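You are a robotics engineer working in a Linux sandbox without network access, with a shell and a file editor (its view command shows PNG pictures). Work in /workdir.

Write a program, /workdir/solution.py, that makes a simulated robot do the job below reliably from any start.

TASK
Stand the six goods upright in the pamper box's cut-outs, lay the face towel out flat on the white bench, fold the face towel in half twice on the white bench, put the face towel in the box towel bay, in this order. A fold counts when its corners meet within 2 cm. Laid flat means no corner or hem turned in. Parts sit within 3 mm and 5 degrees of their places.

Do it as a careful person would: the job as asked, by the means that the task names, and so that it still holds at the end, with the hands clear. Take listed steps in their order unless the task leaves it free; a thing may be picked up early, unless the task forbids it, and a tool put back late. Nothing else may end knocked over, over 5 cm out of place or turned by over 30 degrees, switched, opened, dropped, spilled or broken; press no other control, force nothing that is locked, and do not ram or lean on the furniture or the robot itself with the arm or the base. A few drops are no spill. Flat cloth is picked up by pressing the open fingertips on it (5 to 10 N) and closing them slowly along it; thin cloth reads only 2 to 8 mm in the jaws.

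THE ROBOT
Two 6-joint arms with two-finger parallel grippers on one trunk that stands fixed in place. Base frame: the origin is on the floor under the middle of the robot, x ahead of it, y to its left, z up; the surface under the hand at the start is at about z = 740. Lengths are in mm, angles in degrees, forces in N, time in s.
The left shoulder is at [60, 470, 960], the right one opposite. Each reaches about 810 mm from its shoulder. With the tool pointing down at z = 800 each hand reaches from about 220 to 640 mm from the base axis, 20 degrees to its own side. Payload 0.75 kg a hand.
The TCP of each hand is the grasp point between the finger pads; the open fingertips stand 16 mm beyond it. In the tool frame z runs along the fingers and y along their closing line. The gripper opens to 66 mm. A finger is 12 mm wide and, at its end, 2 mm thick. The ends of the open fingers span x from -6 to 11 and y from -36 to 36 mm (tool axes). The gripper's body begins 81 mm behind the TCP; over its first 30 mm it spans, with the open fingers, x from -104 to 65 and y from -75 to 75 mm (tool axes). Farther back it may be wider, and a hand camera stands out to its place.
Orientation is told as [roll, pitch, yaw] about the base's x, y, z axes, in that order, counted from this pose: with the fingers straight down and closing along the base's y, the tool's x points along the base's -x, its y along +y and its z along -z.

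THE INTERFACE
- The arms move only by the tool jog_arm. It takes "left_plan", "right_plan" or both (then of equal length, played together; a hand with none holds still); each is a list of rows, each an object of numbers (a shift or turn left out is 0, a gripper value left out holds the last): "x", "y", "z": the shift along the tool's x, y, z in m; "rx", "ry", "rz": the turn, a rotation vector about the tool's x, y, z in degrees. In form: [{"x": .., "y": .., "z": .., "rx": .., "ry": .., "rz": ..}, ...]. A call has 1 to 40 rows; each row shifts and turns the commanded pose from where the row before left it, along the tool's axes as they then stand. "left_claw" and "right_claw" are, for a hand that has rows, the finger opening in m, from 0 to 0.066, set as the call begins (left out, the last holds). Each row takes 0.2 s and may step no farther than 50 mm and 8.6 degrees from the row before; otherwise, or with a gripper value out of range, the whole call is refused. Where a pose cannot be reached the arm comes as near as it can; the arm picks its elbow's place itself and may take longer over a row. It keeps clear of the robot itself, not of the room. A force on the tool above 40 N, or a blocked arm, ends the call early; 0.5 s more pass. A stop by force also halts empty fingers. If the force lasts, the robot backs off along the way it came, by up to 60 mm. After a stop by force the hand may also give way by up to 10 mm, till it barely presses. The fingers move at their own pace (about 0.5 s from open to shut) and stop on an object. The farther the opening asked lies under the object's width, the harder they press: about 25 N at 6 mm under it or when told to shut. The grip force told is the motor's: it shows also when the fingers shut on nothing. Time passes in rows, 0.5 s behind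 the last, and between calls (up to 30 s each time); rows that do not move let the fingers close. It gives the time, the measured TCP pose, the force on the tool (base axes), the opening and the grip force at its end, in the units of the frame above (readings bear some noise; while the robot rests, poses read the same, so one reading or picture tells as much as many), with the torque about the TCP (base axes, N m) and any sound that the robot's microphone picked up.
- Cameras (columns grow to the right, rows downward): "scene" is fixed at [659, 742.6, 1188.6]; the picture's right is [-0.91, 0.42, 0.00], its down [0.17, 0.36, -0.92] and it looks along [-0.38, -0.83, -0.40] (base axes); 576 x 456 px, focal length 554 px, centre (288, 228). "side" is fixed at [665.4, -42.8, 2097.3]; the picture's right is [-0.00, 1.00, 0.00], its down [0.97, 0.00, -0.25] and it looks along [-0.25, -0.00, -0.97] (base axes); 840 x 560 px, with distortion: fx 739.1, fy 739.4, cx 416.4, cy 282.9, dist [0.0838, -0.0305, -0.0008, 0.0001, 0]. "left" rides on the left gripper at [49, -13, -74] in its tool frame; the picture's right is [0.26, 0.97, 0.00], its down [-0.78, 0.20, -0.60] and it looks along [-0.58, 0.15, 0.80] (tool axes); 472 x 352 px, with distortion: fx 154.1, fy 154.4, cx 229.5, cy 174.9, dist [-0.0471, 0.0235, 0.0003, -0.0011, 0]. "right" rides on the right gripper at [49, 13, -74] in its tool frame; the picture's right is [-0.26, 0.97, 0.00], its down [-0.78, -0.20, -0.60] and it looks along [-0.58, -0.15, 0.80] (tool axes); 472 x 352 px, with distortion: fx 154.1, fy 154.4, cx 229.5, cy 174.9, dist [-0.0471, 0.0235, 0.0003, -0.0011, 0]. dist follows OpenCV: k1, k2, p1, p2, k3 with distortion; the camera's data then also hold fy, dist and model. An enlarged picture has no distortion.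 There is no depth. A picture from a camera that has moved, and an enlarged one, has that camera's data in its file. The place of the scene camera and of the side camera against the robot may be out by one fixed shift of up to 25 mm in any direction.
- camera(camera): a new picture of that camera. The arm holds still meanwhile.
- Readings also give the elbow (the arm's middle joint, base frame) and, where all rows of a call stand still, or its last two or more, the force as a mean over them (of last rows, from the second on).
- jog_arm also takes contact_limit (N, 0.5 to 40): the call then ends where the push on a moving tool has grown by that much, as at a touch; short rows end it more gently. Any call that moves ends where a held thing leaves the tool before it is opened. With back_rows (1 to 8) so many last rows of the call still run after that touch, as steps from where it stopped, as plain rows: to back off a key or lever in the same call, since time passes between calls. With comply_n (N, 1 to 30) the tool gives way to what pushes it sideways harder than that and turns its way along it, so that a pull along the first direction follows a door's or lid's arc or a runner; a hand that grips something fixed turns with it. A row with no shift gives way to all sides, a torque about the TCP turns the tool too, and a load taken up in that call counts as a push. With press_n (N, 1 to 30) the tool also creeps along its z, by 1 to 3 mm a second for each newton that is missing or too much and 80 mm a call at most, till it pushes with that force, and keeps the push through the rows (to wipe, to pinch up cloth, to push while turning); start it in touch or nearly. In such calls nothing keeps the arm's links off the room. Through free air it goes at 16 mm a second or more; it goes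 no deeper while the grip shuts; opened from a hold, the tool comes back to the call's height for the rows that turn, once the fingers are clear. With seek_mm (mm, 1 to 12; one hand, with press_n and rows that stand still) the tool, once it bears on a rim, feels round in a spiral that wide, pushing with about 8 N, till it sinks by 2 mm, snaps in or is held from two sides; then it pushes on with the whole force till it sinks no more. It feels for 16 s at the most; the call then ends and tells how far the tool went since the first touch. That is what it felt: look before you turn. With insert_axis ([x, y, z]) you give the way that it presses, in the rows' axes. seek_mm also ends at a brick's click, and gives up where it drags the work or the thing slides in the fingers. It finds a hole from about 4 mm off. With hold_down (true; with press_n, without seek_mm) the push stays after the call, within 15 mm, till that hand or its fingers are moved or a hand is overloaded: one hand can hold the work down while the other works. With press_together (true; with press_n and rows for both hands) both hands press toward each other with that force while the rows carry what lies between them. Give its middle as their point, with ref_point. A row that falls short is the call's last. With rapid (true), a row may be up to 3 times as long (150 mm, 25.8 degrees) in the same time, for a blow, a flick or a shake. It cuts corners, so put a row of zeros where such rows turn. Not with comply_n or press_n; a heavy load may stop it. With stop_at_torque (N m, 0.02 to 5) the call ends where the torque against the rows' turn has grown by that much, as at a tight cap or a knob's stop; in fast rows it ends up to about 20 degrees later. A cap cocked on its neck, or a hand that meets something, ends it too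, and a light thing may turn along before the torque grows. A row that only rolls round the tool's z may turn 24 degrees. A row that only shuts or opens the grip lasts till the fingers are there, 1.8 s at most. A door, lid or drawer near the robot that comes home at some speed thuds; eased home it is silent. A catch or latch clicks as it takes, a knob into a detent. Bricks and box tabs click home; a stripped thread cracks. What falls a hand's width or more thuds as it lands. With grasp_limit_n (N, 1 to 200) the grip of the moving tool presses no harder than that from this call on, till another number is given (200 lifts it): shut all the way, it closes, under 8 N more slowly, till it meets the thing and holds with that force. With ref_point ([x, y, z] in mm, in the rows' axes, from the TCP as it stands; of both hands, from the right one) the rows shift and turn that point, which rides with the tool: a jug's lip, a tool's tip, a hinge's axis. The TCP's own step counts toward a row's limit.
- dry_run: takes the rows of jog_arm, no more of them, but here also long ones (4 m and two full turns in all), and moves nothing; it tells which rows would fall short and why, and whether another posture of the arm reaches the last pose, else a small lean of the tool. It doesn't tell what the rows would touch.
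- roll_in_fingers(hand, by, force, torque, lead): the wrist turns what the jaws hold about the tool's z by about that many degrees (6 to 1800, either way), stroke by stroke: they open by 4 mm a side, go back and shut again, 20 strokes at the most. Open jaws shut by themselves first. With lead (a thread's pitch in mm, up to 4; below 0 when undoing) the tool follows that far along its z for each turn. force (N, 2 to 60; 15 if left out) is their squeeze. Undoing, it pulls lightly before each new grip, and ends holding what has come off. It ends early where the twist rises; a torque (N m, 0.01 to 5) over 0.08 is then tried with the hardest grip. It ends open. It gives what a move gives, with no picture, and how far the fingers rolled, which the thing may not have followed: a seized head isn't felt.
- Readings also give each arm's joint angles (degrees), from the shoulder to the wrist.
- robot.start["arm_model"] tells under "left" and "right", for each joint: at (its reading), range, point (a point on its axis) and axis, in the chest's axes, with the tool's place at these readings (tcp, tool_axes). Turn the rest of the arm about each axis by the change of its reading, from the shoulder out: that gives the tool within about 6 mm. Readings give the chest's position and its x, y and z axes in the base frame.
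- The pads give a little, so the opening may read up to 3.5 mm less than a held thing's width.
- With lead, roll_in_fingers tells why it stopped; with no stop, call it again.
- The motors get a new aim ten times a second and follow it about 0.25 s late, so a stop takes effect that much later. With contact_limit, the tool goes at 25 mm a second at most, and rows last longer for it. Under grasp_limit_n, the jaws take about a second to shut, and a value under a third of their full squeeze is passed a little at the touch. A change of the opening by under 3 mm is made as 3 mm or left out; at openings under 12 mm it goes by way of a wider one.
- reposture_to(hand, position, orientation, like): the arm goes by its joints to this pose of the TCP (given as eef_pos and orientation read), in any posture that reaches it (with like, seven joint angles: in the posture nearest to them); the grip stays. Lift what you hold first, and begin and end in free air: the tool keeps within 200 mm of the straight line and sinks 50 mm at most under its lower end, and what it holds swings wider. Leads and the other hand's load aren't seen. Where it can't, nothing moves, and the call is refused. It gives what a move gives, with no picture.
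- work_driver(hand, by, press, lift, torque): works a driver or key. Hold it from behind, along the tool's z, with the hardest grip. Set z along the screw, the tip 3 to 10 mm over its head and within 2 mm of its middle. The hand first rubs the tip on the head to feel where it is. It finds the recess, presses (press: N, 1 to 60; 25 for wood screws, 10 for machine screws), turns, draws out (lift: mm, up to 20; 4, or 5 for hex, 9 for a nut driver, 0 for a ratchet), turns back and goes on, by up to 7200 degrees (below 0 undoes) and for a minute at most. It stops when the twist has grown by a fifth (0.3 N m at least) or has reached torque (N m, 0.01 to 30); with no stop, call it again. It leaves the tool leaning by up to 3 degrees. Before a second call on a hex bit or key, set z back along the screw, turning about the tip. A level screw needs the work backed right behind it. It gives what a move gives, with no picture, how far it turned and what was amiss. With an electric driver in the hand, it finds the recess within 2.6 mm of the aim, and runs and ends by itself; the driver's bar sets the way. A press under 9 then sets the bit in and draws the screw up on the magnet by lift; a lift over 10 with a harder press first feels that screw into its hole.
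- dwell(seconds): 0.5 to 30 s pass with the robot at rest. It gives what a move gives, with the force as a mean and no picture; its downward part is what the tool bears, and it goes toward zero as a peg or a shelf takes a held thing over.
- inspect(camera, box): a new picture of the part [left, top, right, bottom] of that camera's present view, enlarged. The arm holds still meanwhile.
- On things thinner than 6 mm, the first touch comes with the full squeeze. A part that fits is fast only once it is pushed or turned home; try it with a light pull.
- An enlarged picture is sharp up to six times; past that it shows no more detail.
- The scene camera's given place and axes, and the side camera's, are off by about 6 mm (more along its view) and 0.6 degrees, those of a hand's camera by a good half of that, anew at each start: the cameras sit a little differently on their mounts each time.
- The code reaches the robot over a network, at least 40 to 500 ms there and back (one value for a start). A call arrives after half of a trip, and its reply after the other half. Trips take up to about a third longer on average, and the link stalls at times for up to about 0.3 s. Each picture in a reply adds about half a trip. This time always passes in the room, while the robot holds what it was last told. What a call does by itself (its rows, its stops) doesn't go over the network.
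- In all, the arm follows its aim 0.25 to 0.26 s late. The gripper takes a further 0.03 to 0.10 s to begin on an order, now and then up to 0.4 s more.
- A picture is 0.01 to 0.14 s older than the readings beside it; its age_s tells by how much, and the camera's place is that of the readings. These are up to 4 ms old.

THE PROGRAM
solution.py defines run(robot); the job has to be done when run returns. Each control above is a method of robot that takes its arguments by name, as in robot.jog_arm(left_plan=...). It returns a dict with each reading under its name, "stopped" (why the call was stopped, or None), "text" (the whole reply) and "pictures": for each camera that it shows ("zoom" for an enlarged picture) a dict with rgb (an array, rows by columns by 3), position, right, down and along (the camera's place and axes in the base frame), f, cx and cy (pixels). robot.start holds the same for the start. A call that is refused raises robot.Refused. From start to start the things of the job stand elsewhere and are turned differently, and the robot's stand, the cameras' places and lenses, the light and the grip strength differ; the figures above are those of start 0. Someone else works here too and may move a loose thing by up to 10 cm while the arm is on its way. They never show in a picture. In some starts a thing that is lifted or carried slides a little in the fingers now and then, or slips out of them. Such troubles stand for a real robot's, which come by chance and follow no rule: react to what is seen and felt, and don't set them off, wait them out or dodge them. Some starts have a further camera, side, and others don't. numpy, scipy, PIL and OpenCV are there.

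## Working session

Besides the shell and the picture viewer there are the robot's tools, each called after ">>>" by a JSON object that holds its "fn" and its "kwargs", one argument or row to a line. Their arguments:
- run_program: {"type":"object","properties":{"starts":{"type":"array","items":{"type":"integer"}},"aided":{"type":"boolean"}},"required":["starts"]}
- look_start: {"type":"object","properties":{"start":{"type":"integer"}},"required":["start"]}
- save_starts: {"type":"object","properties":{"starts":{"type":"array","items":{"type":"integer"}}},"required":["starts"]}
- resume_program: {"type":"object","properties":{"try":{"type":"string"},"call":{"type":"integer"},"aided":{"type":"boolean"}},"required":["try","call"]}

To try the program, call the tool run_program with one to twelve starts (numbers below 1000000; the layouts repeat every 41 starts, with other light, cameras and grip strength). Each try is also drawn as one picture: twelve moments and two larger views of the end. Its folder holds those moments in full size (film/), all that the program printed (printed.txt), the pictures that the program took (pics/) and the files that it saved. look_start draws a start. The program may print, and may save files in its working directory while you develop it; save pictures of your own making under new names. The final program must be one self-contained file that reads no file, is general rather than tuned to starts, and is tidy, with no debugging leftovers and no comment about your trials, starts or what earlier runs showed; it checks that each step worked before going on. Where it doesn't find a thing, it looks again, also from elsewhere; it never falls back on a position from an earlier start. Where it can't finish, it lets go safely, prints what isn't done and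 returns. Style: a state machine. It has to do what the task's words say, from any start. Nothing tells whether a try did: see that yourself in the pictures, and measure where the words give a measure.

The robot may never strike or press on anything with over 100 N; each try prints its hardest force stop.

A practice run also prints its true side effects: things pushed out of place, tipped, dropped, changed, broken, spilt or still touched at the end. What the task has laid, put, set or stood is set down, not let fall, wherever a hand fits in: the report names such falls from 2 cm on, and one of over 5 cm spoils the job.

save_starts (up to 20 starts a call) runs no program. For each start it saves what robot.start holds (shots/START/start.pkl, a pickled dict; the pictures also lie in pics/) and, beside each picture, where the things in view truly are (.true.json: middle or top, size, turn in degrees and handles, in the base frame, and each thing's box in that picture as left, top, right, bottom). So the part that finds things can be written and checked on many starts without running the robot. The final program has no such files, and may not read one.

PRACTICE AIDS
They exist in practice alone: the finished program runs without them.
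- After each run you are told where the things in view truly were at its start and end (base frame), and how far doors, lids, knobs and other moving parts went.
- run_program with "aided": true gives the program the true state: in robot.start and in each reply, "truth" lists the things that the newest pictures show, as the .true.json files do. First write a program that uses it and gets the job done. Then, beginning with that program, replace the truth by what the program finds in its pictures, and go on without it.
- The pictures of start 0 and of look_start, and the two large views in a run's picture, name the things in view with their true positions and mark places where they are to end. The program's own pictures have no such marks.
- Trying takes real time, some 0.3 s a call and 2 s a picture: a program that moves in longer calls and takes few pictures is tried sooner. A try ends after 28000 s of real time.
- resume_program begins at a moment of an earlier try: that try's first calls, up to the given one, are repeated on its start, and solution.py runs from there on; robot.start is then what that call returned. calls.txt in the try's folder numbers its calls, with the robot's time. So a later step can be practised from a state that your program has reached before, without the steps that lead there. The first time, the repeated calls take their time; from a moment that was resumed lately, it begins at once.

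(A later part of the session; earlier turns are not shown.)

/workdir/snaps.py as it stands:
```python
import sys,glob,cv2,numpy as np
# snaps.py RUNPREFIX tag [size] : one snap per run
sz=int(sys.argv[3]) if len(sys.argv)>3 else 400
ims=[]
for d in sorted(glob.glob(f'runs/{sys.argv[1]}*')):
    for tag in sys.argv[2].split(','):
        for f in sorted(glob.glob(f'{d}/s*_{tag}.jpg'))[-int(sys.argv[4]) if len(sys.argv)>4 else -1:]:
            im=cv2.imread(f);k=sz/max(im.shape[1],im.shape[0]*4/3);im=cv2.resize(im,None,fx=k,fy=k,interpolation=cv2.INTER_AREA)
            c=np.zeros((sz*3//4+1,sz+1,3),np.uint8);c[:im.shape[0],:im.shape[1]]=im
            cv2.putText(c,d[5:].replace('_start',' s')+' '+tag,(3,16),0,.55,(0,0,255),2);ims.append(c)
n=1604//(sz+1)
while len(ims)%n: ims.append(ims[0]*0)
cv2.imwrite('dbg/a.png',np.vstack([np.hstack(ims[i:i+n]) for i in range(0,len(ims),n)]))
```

View /workdir/runs/050_start0/film.png

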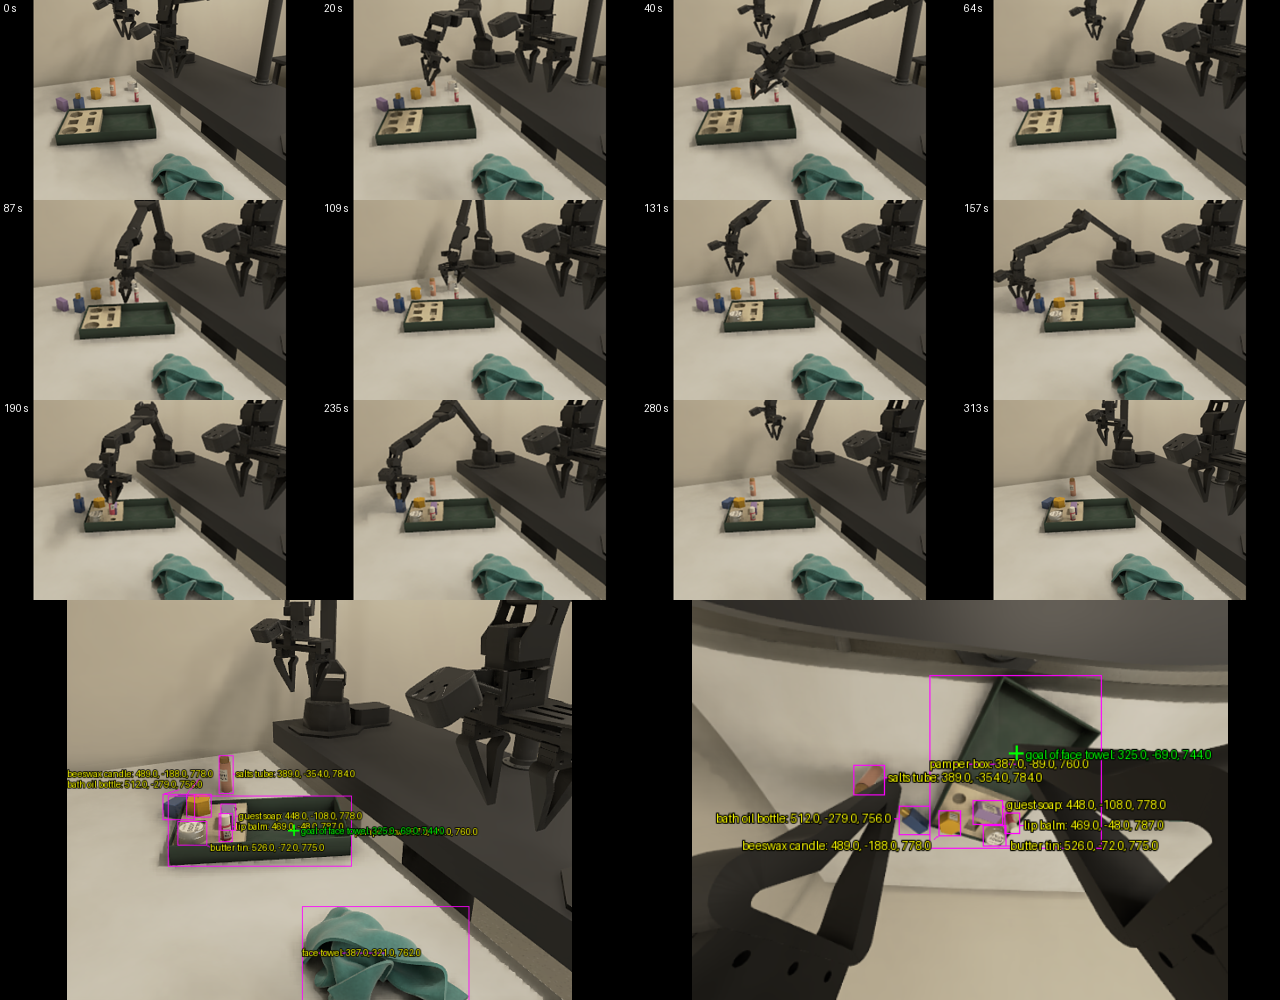

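```bash
cd /workdir; sed -n '/^13[0-9] /,$p' runs/050_start0/log.txt | cut -c1-260 | head -70; cat src/70_goods.py
```

```text
130   190 box [-0.76 -1.11 -0.43 0.26 0.0 -0.19] 0.91 183
131   191 hover [0.03 2.56 0.76 0.25 -0.07 -0.18]
132   192 hover [-1.82 2.0 -1.28 -0.04 0.1 0.36]
133   194 dipped [-0.33 0.74 -3.28 -0.43 0.17 0.13]
134   195 wall [0.84 0.14 -4.94 -0.33 0.52 -0.4]
135   197 upright 0 lip balm [-0.12 -0.32 -9.06 0.05 0.33 0.13]
136   198 bottom lip balm [-0.25 -0.49 -18.16 0.24 0.22 0.37]
137   198 held lip balm [-0.13 -0.12 0.15 0.3 -0.42 -0.0] 0.56 53
140   202 box [0.03 0.18 0.24 0.07 -0.01 0.06] 1.00 173
140   202 seated lip balm [-0.17 -0.67 -2.0 -0.34 -0.31 -0.01] 0.94 120
140   202 == choose 
140   202 == pick 
140   202 plan bath oil bottle True 10.76 8 32.00
142   205 close bath oil bottle [0.86 1.55 0.0 0.0 0.0 -1.34] 0.56
144   206 last [-0.61 0.12 0.0 0.0 0.0 1.76] 0.56
145   208 at grasp [0.46 -0.11 0.45 0.09 0.12 0.08]
146   210 gripped 31.60 32.00
146   210 == insert 
147   212 STOPPED stopped in row 5 (right hand): the held thing left the tool; the commanded pose is now the measured one
147   212 TROUBLE stopped in row 5 (right hand): the held thing left the tool; the commanded pose is now the measured one
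147   212 == recover 
151   216 == survey 
159   226 box [0.21 1.23 -0.46 0.04 0.07 0.15] 0.98 346
159   226 found salts tube [389.8 -357.0 740.0 yaw 0.0 lean 0.0]
159   226 found bath oil bottle [562.9 -237.4 740.0 yaw 54.8 lean 0.0]
159   226 == choose 
159   226 == pick 
159   226 plan bath oil bottle True 10.81 8 32.00
161   230 close bath oil bottle [-0.19 2.05 0.0 0.0 0.0 3.27] 0.52
163   231 last [0.16 -0.11 0.0 0.0 0.0 -0.74] 0.55
164   234 at grasp [-1.01 0.84 1.51 -0.1 0.1 -0.08]
165   235 gripped 31.30 32.00
165   235 == insert 
166   238 STOPPED stopped in row 7 (right hand): the held thing left the tool; the commanded pose is now the measured one
166   238 TROUBLE stopped in row 7 (right hand): the held thing left the tool; the commanded pose is now the measured one
166   238 == recover 
170   241 == survey 
178   252 box [0.37 0.11 -0.64 0.09 0.05 -0.04] 0.99 343
178   252 found salts tube [389.9 -357.0 740.0 yaw 0.0 lean 0.0]
178   252 found bath oil bottle [543.0 -252.1 756.0 yaw 133.6 lean 90.0]
178   252 == choose 
178   252 == pick 
178   252 TROUBLE there is no way to take the bath oil bottle
178   252 == recover 
182   257 == survey 
190   267 box [-0.11 -0.26 -0.54 0.04 0.06 0.01] 0.99 346
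190   267 found salts tube [390.0 -356.8 740.0 yaw 0.0 lean 0.0]
190   267 found bath oil bottle [542.7 -252.0 756.0 yaw 133.8 lean 90.0]
190   267 == choose 
190   267 == pick 
190   267 TROUBLE there is no way to take the bath oil bottle
190   267 == recover 
194   272 == survey 
202   283 box [0.17 0.33 -0.1 0.02 0.06 0.02] 0.99 343
202   283 found salts tube [390.0 -356.8 740.0 yaw 0.0 lean 0.0]
202   283 found bath oil bottle [543.2 -252.4 756.0 yaw 133.6 lean 90.0]
202   283 == choose 
202   283 == pick 
202   283 TROUBLE there is no way to take the bath oil bottle
202   283 == recover 
206   287 == survey 
214   297 box [-0.27 -0.06 -0.32 0.05 0.0 -0.01] 0.99 343
214   297 found salts tube [390.0 -357.0 740.0 yaw 0.0 lean 0.0]
214   297 found bath oil bottle [543.5 -252.2 756.0 yaw 133.2 lean 90.0]
214   297 == choose 
214   297 == pick 
214   297 TROUBLE there is no way to take the bath oil bottle
214   297 == recover 
218   302 == survey 
226   313 box [0.12 0.01 -0.41 0.04 0.03 -0.01] 0.99 345

# ------------------------------------------------------------------ the goods

HIGH = 900.0


def resting(arm):
    return tool([300, 430 * arm.side, 1020], 0)


class Packing:
    """The states that put the goods into the box. Each gives the next state."""

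    def obstacles(self, but=None):
        goods = {**self.loose, **{good: self.box @ good.seat for good in self.seated}}
        return [(BOX, self.box)] + [(good, T) for good, T in goods.items() if good is not but]

    def rest(self, *arms):
        """Lift the hands away to their own sides."""
        places = {arm: resting(arm) for arm in arms or self.rig.arms}
        away = {arm: T for arm, T in places.items() if abs(difference(arm.goal, T)).max() > 10}
        if away:
            self.rig.travel(away, HIGH + 20, 40)

    def view_of(self, arm, spot, height, aside=0.0, tilt=0.0):
        """A pose from which the hand's camera sees a spot of the bench clear of the fingers."""
        facing = arm.bearing(spot) + aside
        tilts = sorted(range(-15, 50, 5), key=lambda other: abs(other - tilt))
        back = toward(facing) * (height - BENCH)
        poses = [tool(at_height(spot, height) - back * np.tan(np.radians(t)), facing, t) for t in tilts]
        return max(poses, key=lambda T: min(arm.ease(T), 8))

    def calibrate(self):
        """Find the cameras on their mounts and the joints' offsets, by looking at the fingers and the box."""
        rig = self.rig
        rig.resync(*rig.arms)
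        rig.travel({arm: tool([330, 360 * arm.side, 1030], 0) for arm in rig.arms}, HIGH, claws=dict.fromkeys(rig.arms, 66))
        views = {arm: [rig.look(arm)] for arm in rig.arms}
        guess = None
        for x, y, facing in ((350, -250, 50), (420, -150, 10), (300, -100, 30), (480, -250, 60)):
            rig.travel({rig.right: tool([x, y, 1030], facing, 15)}, HIGH)
            view = rig.look(rig.right)
            views[rig.right].append(view)
            sighted = (sight_box(view, T, 3.5) for T in box_guesses(views[rig.right]))
            guess = next((upright(at_height(T[:3, 3], BENCH), yaw_of(T)) for T in sighted if T is not None), None)
            if guess is not None:
                break
        if guess is None:
            raise Trouble("the box is not to be seen")
        sightings = []
        for arm in (rig.right, rig.left):
            spot = apply(guess, [0, 45, 0])
            for height, aside, tilt in ((1000, 0, 0), (930, 50, 10), (900, 0, 35), (930, -50, 10), (1060, -20, 30), (960, 25, 20)):
                rig.travel({arm: self.view_of(arm, spot, height, aside * -arm.side, tilt)}, HIGH)
                views[arm].append(rig.look(arm))
            self.rest(arm)
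            if fit_camera(arm, views[arm]) < 0.5:
                raise Trouble("the fingers are not to be seen")
            sighted = [(view, sight_box(view, guess, 3.5)) for view in views[arm][-6:]]
            found = [(view, inverse(view.eye) @ T) for view, T in sighted if T is not None]
            if len(found) < 4:
                raise Trouble("the box was not seen often enough")
            sightings += found
        self.box, misses = fit_joints(sightings, guess)
        log("calib", len(sightings), abs(misses).max(1), rig.left.offsets, rig.right.offsets)
        if np.percentile(abs(misses).max(1), 80) > 8:
            raise Trouble("the views of the box disagree")
        rig.resync(*rig.arms)
        self.home = self.box
        self.front = min(305.0, footprint(self.box)[:, 0].min())
        return self.survey

    def see_box(self, view, others=()):
        """Bring the box's pose up to date from a view; gives it as this view has it, or None."""
        others = [*others, *self.obstacles()[1:]]
        T, share, count = fit(BOX, self.box, [view], (6, 6, 1.5, 0.4, 0.4, 2), (8, 5, 3, 2, 2), others)
        log("box", difference(self.box, T), share, count)
        if share < 0.65 or count < 50:
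            sighted = (sight_box(view, guess, 1.5, others) for guess in [self.box, *box_guesses([view])])
            T = next((T for T in sighted if T is not None and lean_of(T) < 3), None)
            if T is None:
                return None
        self.box = upright(at_height(T[:3, 3], BENCH), yaw_of(T))
        return T

    def survey(self):
        """Find the box and all goods that are not in their cut-outs, looking farther afield if need be."""
        arm, views = self.rig.right, []
        self.look_again, self.loose = self.survey, {}
        rounds = [[(430, -180, 30, 10), (480, -420, 0, 10), (250, -420, 0, 0), (250, -200, 20, 0)],
                  [(560, -300, 10, 25), (480, -600, -15, 10), (260, -600, -20, 0), (400, 0, 50, 15), (280, -40, 40, 0)]]
        for stops in rounds:
            for x, y, facing, tilt in stops:
                self.rig.travel({arm: tool([x, y, 1010], facing, tilt)}, HIGH, claws={arm: 66})
                views.append(self.rig.look(arm))
            if all(self.see_box(view) is None for view in views[-len(stops):]):
                continue
            for good in GOODS[::-1]:
                if good not in self.seated and good not in self.loose:
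                    T = find_good(good, views, self.box, self.obstacles())
                    log("found", good.name, T)
                    if T is not None:
                        self.loose[good] = T
                        self.front = min(self.front, T[0, 3] - good.radius)
            if len(self.loose) + len(self.seated) == len(GOODS):
                return self.choose
        raise Trouble("not all goods are to be seen")

    def nearer_place(self, goods):
        """Where the box can slide past these {good: pose} so that its empty cut-outs are in easy reach."""
        arm, best = self.rig.right, (np.inf, self.box)
        seats = np.array([good.seat[:3, 3] for good in GOODS if good not in self.seated])
        for x, y in product(range(-180, 21, 20), range(-240, 1, 20)):
            end = shifted(self.box, [x, y, 0])
            holes = apply(end, seats)
            far = np.maximum([arm.distance(hole) - 600 for hole in holes], 0)
            cost = (far ** 2).mean() / 10 + np.hypot(x, y) / 4
            steady = holes[:, 0].min() > self.front + 10 and footprint(end)[:, 0].min() > max(200, self.front - 70)
            if cost < best[0] and (steady or x == y == 0) and slide_is_free(self.box, end, goods):
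                if x == y == 0 or wall_grasp(arm, self.box, end, [*goods.items()])[1] is not None:
                    best = (cost, end)
        return best

    def free_spots(self, good):
        """Places on the bench, in easy reach and away from all else, to stand a good on."""
        spots = [[x, y, BENCH] for x in range(340, 541, 50) for y in range(-540, -200, 40)]
        things = [(shape, T) for shape, T in self.obstacles(good)]
        rooms = [min(clearance(np.array([spot]) + UP * 15, things), 90) - 0.1 * (spot[1] + 540) for spot in spots]
        return [pose(spots[k]) for k in np.argsort(rooms)[::-1][:2]]

    def choose(self):
        """Take the next good, low ones first; before that bring the box within reach."""
        arm = self.rig.right
        waiting = [good for good in GOODS if good in self.loose]
        if not waiting:
            return self.check_goods
        good = waiting[0]
        far = arm.distance(apply(self.box, good.seat[:3, 3]))
        if far > 645:
            end = self.nearer_place(self.loose)[1]
            if arm.distance(apply(end, good.seat[:3, 3])) < far - 25:
                self.box_target = end
                return self.shift_box
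        if far > 690:
            without = {good: self.nearer_place({g: T for g, T in self.loose.items() if g is not good})[0] for good in waiting}
            good = min(without, key=without.get)
            far = arm.distance(apply(self.box, good.seat[:3, 3]))
        self.good, self.to_box = good, far <= 690
        return self.pick

    def plan_carry(self):
        """Plan the way into the cut-out or, where one grasp won't do for that, to a free spot."""
        arm, good = self.rig.right, self.good
        start, obstacles = self.loose[good], self.obstacles(good)
        plan = best_carry(arm, good, start, [self.box @ good.seat], obstacles) if self.to_box else (np.inf,)
        if plan[0] > (40 if good in self.restood else 28):
            self.to_box = False
            plan = best_carry(arm, good, start, self.free_spots(good), obstacles)
        if plan[1] is None:
            raise Trouble(f"there is no way to take the {good.name}")
        log("plan", good.name, self.to_box, plan[0], plan[1].tilt, plan[1].width)
        _, self.grasp, self.loose[good], self.target = plan

    def shift_box(self):
        self.slide_box(self.box_target)
        return self.choose

    def slide_box(self, end):
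        """Hold the box by a long wall and slide it to about this pose."""
        rig, arm = self.rig, self.rig.right
        goods = self.obstacles()[1:]
        for _ in range(3):
            before = self.box
            hold = wall_grasp(arm, before, end, goods)[1]
            if hold is None:
                raise Trouble("there is no way to hold the box")
            rig.travel({arm: shifted(before @ hold, UP * 75)}, HIGH, claws={arm: 40})
            seen = self.see_box(rig.look(arm))
            if seen is None:
                raise Trouble("the box is not where it was")
            if np.linalg.norm(seen[:3, 3] - before[:3, 3]) < 10:
                break
        hand = seen @ hold
        rig.move({arm: [shifted(hand, UP * 22)]}, 18, {arm: WALL_OPENING})
        arm.learn(0.6)
        rig.move({arm: [hand]}, 8)
        rig.grip({arm: 0})
        log("wall", difference(hand, arm.now), arm.opening)
        if not 1.5 < arm.opening < 8:
            raise Trouble("the fingers missed the box's wall")
        held = inverse(arm.now) @ seen
        rig.move({arm: [shifted(end @ inverse(held), UP * 2)]}, 14)
        self.box = arm.now @ held
        log("slid", end, self.box)
        rig.grip({arm: WALL_OPENING})
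        rig.shift(arm, UP * 80)
        self.box = upright(at_height(self.box[:3, 3], BENCH), yaw_of(self.box))
        if self.see_box(rig.look(arm)) is None:
            raise Trouble("the box was lost while it slid")
        log("slid to", self.box)

    def around(self, good, T, margin):
        """Corners of the space that a good takes at pose T, with a margin."""
        side = 2 * (good.radius + margin)
        return apply(T, np.vstack([level(oblong(side, side), z) for z in (-margin, good.height + margin)]))

    def headroom(self, a, b, but=None):
        """The top of what stands near the way from a to b."""
        way = np.linspace(a[:2], b[:2], 30)
        tops = [apply(T, UP * good.height)[2] for good, T in self.obstacles(but)[1:]
                if np.linalg.norm(way - T[:2, 3], axis=1).min() < 95]
        return max([BENCH + WALL_TOP + 2, *tops])

    def pick(self):
        """Look at the good from close by, take it and lift it."""
        rig, arm, good = self.rig, self.rig.right, self.good
        for _ in range(3):
            self.plan_carry()
            start = self.loose[good]
            hand = start @ self.grasp.pose
            top = self.headroom(start[:3, 3], start[:3, 3])
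            rig.travel({arm: shifted(hand, UP * (top + 42 - hand[2, 3]))}, HIGH, claws={arm: 66})
            view = rig.look(arm, self.around(good, start, 14))
            guesses = [upright(start[:3, 3], yaw) @ pose(axes=start[:3, :3]) for yaw in (0, -8, 8)]
            seen, share = settle(good, guesses, [view], 10, self.obstacles(good))
            log("close", good.name, difference(start, seen), share)
            if share < good.clear:
                seen = find_good(good, [rig.look(arm)], self.box, self.obstacles(good))
                if seen is None:
                    return self.survey
            self.loose[good] = seen
            if share >= good.clear and self.grasp.cost(arm, seen, self.obstacles(good)) < np.inf:
                break
        else:
            raise Trouble(f"the {good.name} could not be made out")
        rig.move({arm: [shifted(seen @ self.grasp.pose, UP * (good.height - good.grip + 18))]}, 14, {arm: self.grasp.opening})
        arm.learn(0.6)
        seen, share = settle(good, [seen], [rig.look(arm, self.around(good, seen, 10))], 4, self.obstacles(good))
        log("last", difference(self.loose[good], seen), share)
        if share < good.clear:
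            raise Trouble(f"the {good.name} is no longer where it was")
        hand = seen @ self.grasp.pose
        rig.move({arm: [shifted(hand, UP * (good.height - good.grip + 10)), hand]}, 6)
        rig.correct([arm], 3)
        log("at grasp", difference(hand, arm.now))
        rig.grip({arm: 0})
        log("gripped", arm.opening, self.grasp.width)
        if not -5 < arm.opening - self.grasp.width < 2:
            raise Trouble(f"the fingers missed the {good.name}")
        slip = difference(arm.now, hand)
        self.held = pose(slip[:3] * [1, 0, 1]) @ inverse(self.grasp.pose)
        del self.loose[good]
        return self.insert if self.to_box else self.set_down

    def carry(self, T):
        """Carry the held good, low over what is in the way, to pose T."""
        arm = self.rig.right
        foot = self.headroom((arm.now @ self.held)[:3, 3], T[:3, 3]) + 22
        hand = T @ inverse(self.held)
        self.rig.travel({arm: hand}, foot + hand[2, 3] - T[2, 3], 20)

    def see_held(self):
        """Bring up to date how the good sits in the fingers."""
        arm, good = self.rig.right, self.good
        if arm.opening < self.grasp.width - 8:
            raise Trouble(f"the {good.name} slipped out of the fingers")
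        view = self.rig.look(arm, self.around(good, arm.now @ self.held, 8))
        middle = pose(UP * good.grip)
        shape, spread = Moved(good, inverse(middle)), (2, 2, 2, 2, 2, 2 * bool(good.period))
        found = fit(shape, view.hand @ self.held @ middle, [view], spread, (8, 5, 3, 2, 2))
        log("held", good.name, difference(view.hand @ self.held @ middle, found[0]), found[1], found[2])
        self.held = inverse(view.hand) @ found[0] @ inverse(middle)

    def insert(self):
        """Dip the held good's foot into its cut-out, slide it to the wall, set it upright and lower it."""
        rig, arm, good = self.rig, self.rig.right, self.good
        depth = INSERT_TOP - HOLE_FLOOR
        seat = inverse(self.box) @ self.target
        self.carry(shifted(self.target, UP * (depth + 22)))
        for attempt in range(5):
            self.see_held()
            box = self.see_box(rig.look(arm), [(good, arm.now @ self.held)])
            if box is None:
                raise Trouble("the box is not where it was")
            mouth = upright(apply(box @ seat, UP * depth), yaw_of(box @ seat))
            entry, way = tilted_entry(arm, good, mouth, self.held, self.obstacles())
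            back = inverse(self.held)
            for height in (12, 6):
                rig.move({arm: [shifted(entry, UP * height - 3 * way) @ back]}, 6)
                log("hover", difference(arm.goal @ self.held, arm.now @ self.held))
                arm.learn(0.5)
            rig.move({arm: [shifted(entry, -UP * 3 - 3 * way) @ back]}, 3, press=0.3)
            log("dipped", difference(shifted(entry, -3 * way), arm.now @ self.held))
            rig.shift(arm, 7 * way, 2, press=0.3)
            log("wall", difference(entry, arm.now @ self.held))
            rig.move({arm: [shifted(mouth, -UP * 7 + 2 * way) @ back]}, 3, press=0.3)
            off = difference(mouth, arm.now @ self.held)
            log("upright", attempt, good.name, off)
            if off[2] < -3.5:
                rig.move({arm: [upright(at_height((arm.now @ self.held)[:3, 3], mouth[2, 3] - depth), yaw_of(mouth)) @ back]}, 3, press=0.3)
                off = difference(mouth, arm.now @ self.held)
                log("bottom", good.name, off)
                if off[2] < 4 - depth:
                    break
            rig.move({arm: [shifted(arm.now, UP * (25 - off[2]))]}, 6)
        else:
            raise Trouble(f"the {good.name} does not go into its cut-out")
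        self.see_held()
        rig.grip({arm: self.grasp.opening})
        rig.shift(arm, UP * 75, 14)
        self.seated.append(good)
        self.held = None
        view = rig.look(arm)
        box = self.see_box(view)
        T, share, count = fit(good, box @ seat, [view], (1, 1, 5, 1, 1, 1), others=self.obstacles(good))
        log("seated", good.name, difference(box @ seat, T), share, count)
        return self.choose

    def set_down(self):
        """Stand the held good on the bench."""
        rig, arm, good = self.rig, self.rig.right, self.good
        self.carry(shifted(self.target, UP * 25))
        self.see_held()
        hand = self.target @ inverse(self.held)
        rig.move({arm: [shifted(hand, UP * 9)]}, 6)
        arm.learn(0.6)
        rig.move({arm: [hand]}, 3, press=0.3)
        self.loose[good] = upright(at_height((arm.now @ self.held)[:3, 3], BENCH), yaw_of(self.target))
        self.restood.add(good)
        self.held = None
        rig.grip({arm: self.grasp.opening})
        rig.shift(arm, UP * 75, 14)
        return self.choose

    def put_back(self):
        """Lift the held good clear and choose a free spot for it."""
        arm = self.rig.right
        self.rig.shift(arm, UP * max(0, BENCH + 70 - (arm.now @ self.held)[2, 3]), 8)
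        cost, self.target = self.grasp.easiest(arm, self.free_spots(self.good), self.obstacles())
        return self.set_down

    def check_goods(self):
        return self.park_box

    def park_box(self):
        """Slide the box to the right, so that both hands have room for the towel."""
        self.look_again = self.park_box
        arm, goods = self.rig.right, self.obstacles()[1:]
        places = [upright([x, -410, BENCH], yaw_of(self.box)) for x in np.arange(max(self.front + 140, 380), 600, 25)]
        self.slide_box(max(places, key=lambda T: stow_route(arm, T)[0] - min(wall_grasp(arm, self.box, T, goods)[0], 500) / 4))
        self.rest(self.rig.right)
        return self.inspect_towel
```

```bash
cd /workdir; cat src/60_plan.py src/50_rig.py
```

```text
# ------------------------------------------------------------------ choosing grasps

PAD = np.array([2.8, 0.0, 8.0])
GAP = 5.0
WALL_OPENING = 20.0
HAND_BALLS = np.array([[-95, 0, -115, 38], [-50, 0, -128, 24], [0, 52, -78, 33], [0, -52, -78, 33], [52, 0, -78, 28],
                       [0, 0, -85, 38], [0, 0, -130, 40], [0, 0, -170, 42], [0, 35, -30, 28], [0, -35, -30, 28]])
FURNITURE = [(Shape([prism(oblong(3000, 3000), 0, BENCH - 1.5), prism(oblong(340, 1300), 0, 835)], [BOX.edges]), pose())]


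@lru_cache(maxsize=None)
def hand_points(opening):
    """Points on the outside of the fingers, the gripper's body and the camera."""
    points = []
    for z in (16, 12, 8, 4, 0, -6, -12, -20, -30, -45, -60, -75):
        back = 16 - z
        for x in np.linspace(-1.4 - 0.36 * back, 8.3 + 0.2 * back, 3):
            points += [[x, side * (opening / 2 + out), z] for side in (-1, 1) for out in (0, min(2.1 + 0.45 * back, 42))]
    points += [[x, y, -81] for x in np.linspace(-104, 65, 9) for y in np.linspace(-75, 75, 8)]
    points += [[x, y, z] for x, z in ((40, -66), (72, -80), (80, -110)) for y in (-35, -12, 12, 35)]
    return np.array(points)


def clearance(points, obstacles):
    """About how far the points keep off the (shape, pose)s."""
    least = np.inf
    for shape, T in obstacles:
        local = apply(inverse(T), points)
        least = min(least, *[(local @ planes[:, :3].T + planes[:, 3]).max(1).min() for planes in shape.solids])
    return least


def room_along(routes):
    """How far the two arms keep off each other at the least on their {arm: poses}, gone leg by leg together."""
    radii = np.concatenate([HAND_BALLS[:, 3], np.full(4, 42)])
    tracks = []
    for arm, route in routes.items():
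        poses = [arm.leg(A, B)(share) for A, B in zip(route, route[1:]) for share in np.linspace(0, 1, 9)]
        tracks.append(np.array([np.vstack([apply(T, HAND_BALLS[:, :3]), arm.forearm(T)]) for T in poses]))
    return (np.linalg.norm(tracks[0][:, :, None] - tracks[1][:, None], axis=-1) - radii - radii[:, None]).min()


def vantages(arms, points, count, height):
    """So many (arm, pose)s that between them show all the points steeply and from different sides."""
    options, middle = [], points.mean(0)
    for arm, x, y, aside in product(arms, (-140, -50, 40, 130), range(-200, 201, 80), range(-135, 136, 45)):
        place = at_height(middle + [x, y, 0], height)
        T = arm.reaching(place, arm.bearing(place) + aside)
        if place[0] > 260 and arm.ease(T) > 3:
            eye = T @ arm.camera
            pixels = arm.lens.project(apply(inverse(eye), points))
            shown = ((pixels > 10) & (pixels < arm.lens.size - 10)).all(1)
            shown &= ~hidden(apply(inverse(T), points), arm.camera[:3, 3], fingers(66.0).solids, 4)
            steep = np.clip((unit(eye[:3, 3] - points)[:, 2] - 0.55) / 0.3, 0, 1)
            options.append((shown * steep * (1 - abs(aside) / 1500), arm, T, eye[:3, 3]))
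    need, chosen = np.ones(len(points)), []
    for _ in range(count):
        worth, *choice = max(options, key=lambda option: need @ option[0])
        options = [option for option in options if np.linalg.norm(option[3] - choice[2]) > 100] or options
        need *= 1 - 0.8 * worth
        chosen.append(choice[:2])
    return chosen


class Grasp:
    """A way to hold a good: the tool's pose in the good's frame."""

    def __init__(self, good, facing, tilt):
        self.good, self.tilt = good, tilt
        self.width = good.width(facing)
        self.opening = min(66.0, round(self.width + 2 * GAP))
        self.pose = tool(UP * good.grip, facing, tilt) @ pose(-PAD)

    def cost(self, arm, T, obstacles):
        """How awkward it is to hold the good like this at pose T; infinite if it can't be done."""
        hand = T @ self.pose
        ease = min(arm.ease(hand), arm.ease(shifted(hand, UP * 40)) + 4)
        if ease < 0 or hand[2, 2] > -0.5:
            return np.inf
        room = clearance(apply(hand, hand_points(self.opening)), obstacles + FURNITURE)
        if room < 1:
            return np.inf
        aside = abs(wrap(heading(hand[:3, 2] - hand[:3, 0]) - arm.bearing(hand[:3, 3])))
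        return 40 / (ease + 2) + 30 / min(room, 12) + aside / 45 + abs(self.tilt - 5) / 15 + (self.width > 55) * 3

    def easiest(self, arm, poses, obstacles):
        """Of these poses of the good and those that look alike, the least awkward: (cost, pose)."""
        alike = [same for T in poses for same in self.good.alike(T)]
        return min(((self.cost(arm, T, obstacles), T) for T in alike), key=first)


def footprint(box):
    return apply(box, level(oblong(200, 330), 0))


def wall_grasp(arm, start, end, obstacles):
    """The easiest hold on a long wall for sliding the box from start to end: (cost, tool in the box's frame)."""
    best = (np.inf, None)
    for x, facing, tilt in product((-98, 98), (90, -90), (0, 10, 20, 30, 40)):
        hold = tool([x, 12, 32], facing, tilt) @ pose(-PAD)
        hands = [T @ hold for T in (start, end)]
        ease = min(arm.ease(hand) for hand in hands)
        room = min(clearance(apply(hand, hand_points(WALL_OPENING)), obstacles + FURNITURE) for hand in hands)
        if ease > 0 and room > 3:
            pushing = (end[:3, 3] - start[:3, 3]) @ start[:3, 0] * x < 0
            best = min(best, (40 / (ease + 2) + 30 / min(room, 12) + tilt / 10 + 2 * pushing, hold), key=first)
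    return best


def slide_is_free(start, end, goods):
    """Whether the box, and a finger beside it, keep off these {good: pose} on the way."""
    for good, T in goods.items():
        middle = apply(T, UP * good.height / 2)
        reach = good.radius + (good.height / 2 if lean_of(T) > 45 else 0)
        way = np.linspace(apply(inverse(start), middle), apply(inverse(end), middle), 25)
        gaps = np.linalg.norm(np.maximum(abs(way[:, :2]) - [100, 165], 0), axis=1) - reach
        if gaps.min() < min(18, gaps[0] - 1):
            return False
    return True


def best_carry(arm, good, start, ends, obstacles):
    """The easiest way to take a good from `start` to one of `ends`: (cost, grasp, start, end)."""
    best = (np.inf, None, None, None)
    tilts = (0, 8, 16, 24, 32, 40, 48, 56, 64) if lean_of(start) < 45 else (35, 45, 55)
    for grasp in [Grasp(good, facing, tilt) for facing in (0, 90)[:1 + (good.period == 180)] for tilt in tilts]:
        effort, pick = grasp.easiest(arm, [start], obstacles)
        if effort < best[0]:
            more, place = grasp.easiest(arm, ends, obstacles)
            best = min(best, (effort + more, grasp, pick, place), key=first)
    return best


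def tilted_entry(arm, good, mouth, held, obstacles):
    """How to dip the good's foot into its cut-out with one side first: its pose, and the way to the wall."""
    if good.period in (90, 180):
        size = np.ptp(good.outline, axis=0)
        ways = [(np.sign(corner), np.sign(corner) * 4 / size) for corner in good.outline]
    else:
        closing = heading(inverse(held)[:2, 1])
        ways = [(toward(closing + a)[:2], toward(closing + a)[:2] * max(0.16, 2.6 / good.radius))
                for a in ((30, -30, 150, -150) if good.period else (0, 180))]
    options = []
    for way, slope in ways:
        low = pose([*max(good.outline, key=lambda corner: corner @ slope), 0])
        entry = mouth @ low @ pose(axes=turn(np.degrees([-slope[1], slope[0], 0]))) @ inverse(low)
        hand = entry @ inverse(held)
        room = clearance(apply(hand, hand_points(round(arm.opening))), obstacles)
        options.append((min(room, 8) + min(arm.ease(hand), 8), entry, mouth[:3, :2] @ way))
    return max(options, key=first)[1:]

# ------------------------------------------------------------------ moving and looking


class Rig:
    """The robot's controls, in true poses."""

    def __init__(self, robot):
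        self.robot = robot
        self.left, self.right = self.arms = [Arm(name, robot.start) for name in ("left", "right")]

    def take(self, reply):
        for arm in self.arms:
            arm.read(reply)
        return reply

    def play(self, paths, claws=None, **options):
        """Send {arm: aims}, all equally many."""
        aims = {arm: [arm.aim] for arm in paths}
        for step in zip(*paths.values()):
            parts = max(rows_for(aims[arm][-1], aim, 49, 8.4) for arm, aim in zip(paths, step))
            for arm, aim in zip(paths, step):
                aims[arm] += [blend(aims[arm][-1], aim, (k + 1) / parts) for k in range(parts)]
        for begin in range(0, len(aims[arm]) - 1, 40):
            call = {arm.name + "_claw": float(np.clip(width, 0, 66)) / 1000 for arm, width in (claws or {}).items()}
            for arm in paths:
                part = aims[arm][begin:begin + 41]
                call[arm.name + "_plan"] = [row(*pair) for pair in zip(part, part[1:])]
                arm.aim = part[-1]
            reply = self.take(self.robot.jog_arm(**call, **options))
            if reply["stopped"] or "out of reach" in reply["text"]:
                for arm in paths:
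                    arm.halt()
                raise Stopped(reply["stopped"] or "a pose is out of reach")

    def move(self, routes, speed=30.0, claws=None, press=0.0, **options):
        """Take each arm of {arm: true poses} along straight lines through its poses, leg by leg together.

        The speed is in mm a row. With `press` the shoulder leads downward by so many degrees more.
        """
        paths = {arm: [] for arm in routes}
        for ends in zip(*routes.values()):
            legs = {arm: arm.leg(arm.goal, end) for arm, end in zip(routes, ends)}
            count = max(rows_for(way(s), way(s + 0.2), speed / 5, 1.0) for way in legs.values() for s in (0, 0.4, 0.8))
            steps = np.arange(1, count + 1) / count
            for arm, way in legs.items():
                paths[arm] += [arm.command(way(s), press) for s in steps - 0.08 * np.sin(2 * np.pi * steps)]
        self.play(paths, claws, **options)

    def travel(self, targets, height, speed=30.0, claws=None):
        """Go to {arm: true pose}, and sideways only at this height or above it."""
        routes = {}
        for arm, T in targets.items():
            routes[arm] = [shifted(end, UP * max(0.0, height - end[2, 3])) for end in (arm.goal, T)] + [T]
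            arm.trim = np.zeros(6)
        self.move(routes, speed, claws)

    def shift(self, arm, by, speed=20.0, **options):
        self.move({arm: [shifted(arm.goal, by)]}, speed, **options)

    def grip(self, claws, **options):
        self.play({arm: [arm.aim] * 3 for arm in claws}, claws, **options)

    def correct(self, arms, tolerance, tries=2):
        """Work off what the soft joints leave between the goals and where the tools are."""
        for _ in range(tries):
            astray = [arm for arm in arms if np.linalg.norm(arm.goal[:3, 3] - arm.now[:3, 3]) > tolerance]
            if not astray:
                return
            for arm in astray:
                arm.learn()
            self.play({arm: [arm.command(arm.goal)] for arm in astray})

    def resync(self, *arms):
        """Tell the arms, which are in free air, their aims anew."""
        for arm in arms:
            arm.halt()
            angles = Rotation.from_matrix((arm.aim @ about(1, -180))[:3, :3]).as_euler("xyz", degrees=True)
            self.take(self.robot.reposture_to(hand=arm.name, position=arm.aim[:3, 3].tolist(), orientation=angles.tolist()))

    def look(self, arm, at=None):
        """A picture of the hand's camera, enlarged round the points `at` if given."""
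        if at is None:
            picture = self.robot.camera(camera=arm.name)["pictures"][arm.name]
        else:
            pixels = arm.lens.project(apply(inverse(arm.now @ arm.camera), at))
            size = arm.lens.size
            half = size * np.clip((np.ptp(pixels, axis=0) / size).max(), 0.2, 1) / 2
            middle = np.clip((pixels.min(0) + pixels.max(0)) / 2, half, size - half)
            box = [int(round(edge)) for edge in (*(middle - half), *(middle + half))]
            picture = self.robot.inspect(camera=arm.name, box=box)["pictures"]["zoom"]
        arm.reading = told_pose(picture) @ inverse(arm.camera_as_told)
        return View(picture, arm)


def rows_for(A, B, shift, angle):
    """How many rows lead from A to B if each may shift and turn so far."""
    sizes = np.linalg.norm(difference(A, B).reshape(2, 3), axis=1)
    return max(1, int(np.ceil((sizes / [shift, angle]).max())))
```

```bash
cd /workdir; python3 snaps.py 050 stowed 420; for k in 1 2 4 5 7 8 9 10 11; do echo == $k; grep -E "before fold2| fold2 |before stow| stowed | route " runs/050_start$k/log.txt | sed 's/| T.*top [0-9.]*//' | cut -c1-200; done
```

```text
== 1
324   568 before fold2 ERR(right,left) [-12.07 -2.69] [0.74 -10.02]
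335   589 fold2  SPREAD 17.9 2:[0.0 0.0] 1:[4.0 -9.0] 0:[0.0 3.0] 3:[-12.0 -1.0] z [ 3. 14. 17. 22.]
363   648 before stow SPREAD 18.7 2:[0.0 0.0] 1:[3.0 10.0] 0:[-3.0 -2.0] 3:[8.0 -8.0] z [ 3. 13. 16. 22.]
368   658 route -90 7.14 40.00 
374   674 stowed  SPREAD 19.8 2:[0.0 0.0] 0:[-15.0 -4.0] 1:[-5.0 8.0] 3:[-5.0 -12.0] z [ 8. 22. 24. 27.]
== 2
271   506 before fold2 ERR(right,left) [-7.97 -4.06] [-3.94 -8.03]
282   528 fold2  SPREAD 12.5 2:[0.0 0.0] 1:[5.0 -4.0] 0:[8.0 -2.0] 3:[-3.0 4.0] z [ 5. 11. 16. 24.]
310   595 before stow SPREAD 13.3 2:[0.0 0.0] 1:[-1.0 6.0] 0:[-4.0 7.0] 3:[-1.0 -6.0] z [ 5. 10. 16. 24.]
315   605 route -90 8.91 40.00 
321   629 stowed  SPREAD 13.6 2:[0.0 0.0] 1:[-5.0 8.0] 0:[-9.0 10.0] 3:[-9.0 -3.0] z [12. 20. 27. 31.]
== 4
443   956 before fold2 ERR(right,left) [-6.02 1.94] [-4.96 -4.05]
454   984 fold2  SPREAD 21.2 1:[0.0 0.0] 2:[-2.0 -6.0] 3:[3.0 -10.0] 0:[-18.0 -7.0] z [ 3.  8. 12. 20.]
482  1051 before stow SPREAD 24.7 1:[0.0 0.0] 3:[-4.0 -7.0] 2:[5.0 1.0] 0:[9.0 -23.0] z [ 3.  8.  9. 18.]
487  1062 route -90 24.50 40.00 
493  1078 stowed  SPREAD 28.2 1:[0.0 0.0] 2:[4.0 17.0] 3:[-1.0 7.0] 0:[10.0 -10.0] z [12. 13. 20. 28.]
== 5
347   678 before fold2 ERR(right,left) [-4.98 2.04] [-5.04 -4.96]
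358   701 fold2  SPREAD 17.5 2:[0.0 0.0] 0:[16.0 4.0] 1:[-1.0 0.0] 3:[5.0 11.0] z [ 3.  6.  9. 20.]
386   762 before stow SPREAD 17.5 2:[0.0 0.0] 0:[-14.0 9.0] 1:[1.0 0.0] 3:[-12.0 -4.0] z [ 3.  6.  9. 19.]
391   777 route -90 18.12 40.00 
397   793 stowed  SPREAD 87.1 1:[0.0 0.0] 2:[30.0 -62.0] 0:[-21.0 9.0] 3:[-16.0 -7.0] z [ 7.  7.  9. 17.]
== 7
349   741 before fold2 ERR(right,left) [-8.08 -2.78] [-8.25 -8.78]
360   766 fold2  SPREAD 15.0 2:[0.0 0.0] 1:[4.0 -4.0] 0:[15.0 1.0] 3:[3.0 10.0] z [ 4.  9. 12. 22.]
388   843 before stow SPREAD 15.0 2:[0.0 0.0] 1:[0.0 6.0] 0:[-11.0 10.0] 3:[-10.0 -5.0] z [ 4.  8. 11. 22.]
406   876 before stow SPREAD 16.0 2:[0.0 0.0] 1:[0.0 5.0] 0:[-11.0 10.0] 3:[-11.0 -6.0] z [ 4.  9. 13. 22.]
411   888 route -90 13.68 40.00 
420   932 stowed  ERR(right,left) [13.39 -3.72] [-120.29 -5.45]
== 8
284   531 before fold2 ERR(right,left) [-7.95 -4.11] [-0.89 -8.01]
295   554 fold2  SPREAD 16.6 2:[0.0 0.0] 1:[5.0 -2.0] 0:[6.0 -3.0] 3:[-9.0 4.0] z [ 4.  9. 15. 22.]
323   610 before stow SPREAD 16.8 2:[0.0 0.0] 1:[-3.0 5.0] 0:[-4.0 6.0] 3:[1.0 -10.0] z [ 4.  9. 15. 22.]
328   620 route -90 23.14 40.00 
334   635 stowed  SPREAD 22.8 2:[0.0 0.0] 1:[-10.0 1.0] 0:[-10.0 -4.0] 3:[-6.0 -22.0] z [ 7. 12. 21. 26.]
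== 9
474   987 before fold2 ERR(right,left) [1.09 -1.95] [-0.52 -10.04]
485  1014 fold2  SPREAD 20.1 1:[0.0 0.0] 2:[1.0 0.0] 3:[3.0 -4.0] 0:[-17.0 -3.0] z [ 3.  8. 14. 28.]
515  1086 before stow SPREAD 20.0 1:[0.0 0.0] 2:[-2.0 1.0] 3:[-4.0 3.0] 0:[11.0 -10.0] z [ 3.  8. 14. 27.]
520  1097 route -90 27.34 40.00 
526  1112 stowed  SPREAD 26.9 1:[0.0 0.0] 2:[-12.0 1.0] 3:[-2.0 -1.0] 0:[11.0 -13.0] z [ 7. 12. 18. 33.]
== 10
283   544 before fold2 ERR(right,left) [-9.95 -5.1] [-0.89 -11.01]
294   566 fold2  SPREAD 24.4 2:[0.0 0.0] 0:[8.0 -17.0] 1:[6.0 -7.0] 3:[-6.0 3.0] z [ 5. 14. 14. 21.]
322   628 before stow SPREAD 23.1 2:[0.0 0.0] 1:[0.0 8.0] 0:[3.0 14.0] 3:[1.0 -9.0] z [ 5. 14. 17. 24.]
327   638 route -90 16.77 40.00 
333   654 stowed  SPREAD 15.8 2:[0.0 0.0] 1:[-8.0 11.0] 0:[-5.0 14.0] 3:[-5.0 -2.0] z [ 7. 15. 21. 27.]
== 11
367   673 before fold2 ERR(right,left) [-10.82 -2.2] [1.21 -10.93]
387   709 before fold2 ERR(right,left) [-10.8 -2.32] [-0.15 -7.07]
398   730 fold2  SPREAD 16.4 2:[0.0 0.0] 1:[2.0 -6.0] 0:[4.0 -5.0] 3:[-11.0 4.0] z [ 4. 14. 21. 22.]
426   796 before stow SPREAD 16.5 2:[0.0 0.0] 1:[3.0 5.0] 0:[-0.0 6.0] 3:[4.0 -10.0] z [ 4. 13. 20. 22.]
431   806 route 90 30.56 40.00 
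437   825 stowed  SPREAD 29.8 2:[0.0 0.0] 1:[-5.0 6.0] 0:[-11.0 -2.0] 3:[-9.0 -23.0] z [ 8. 17. 24. 24.]
```

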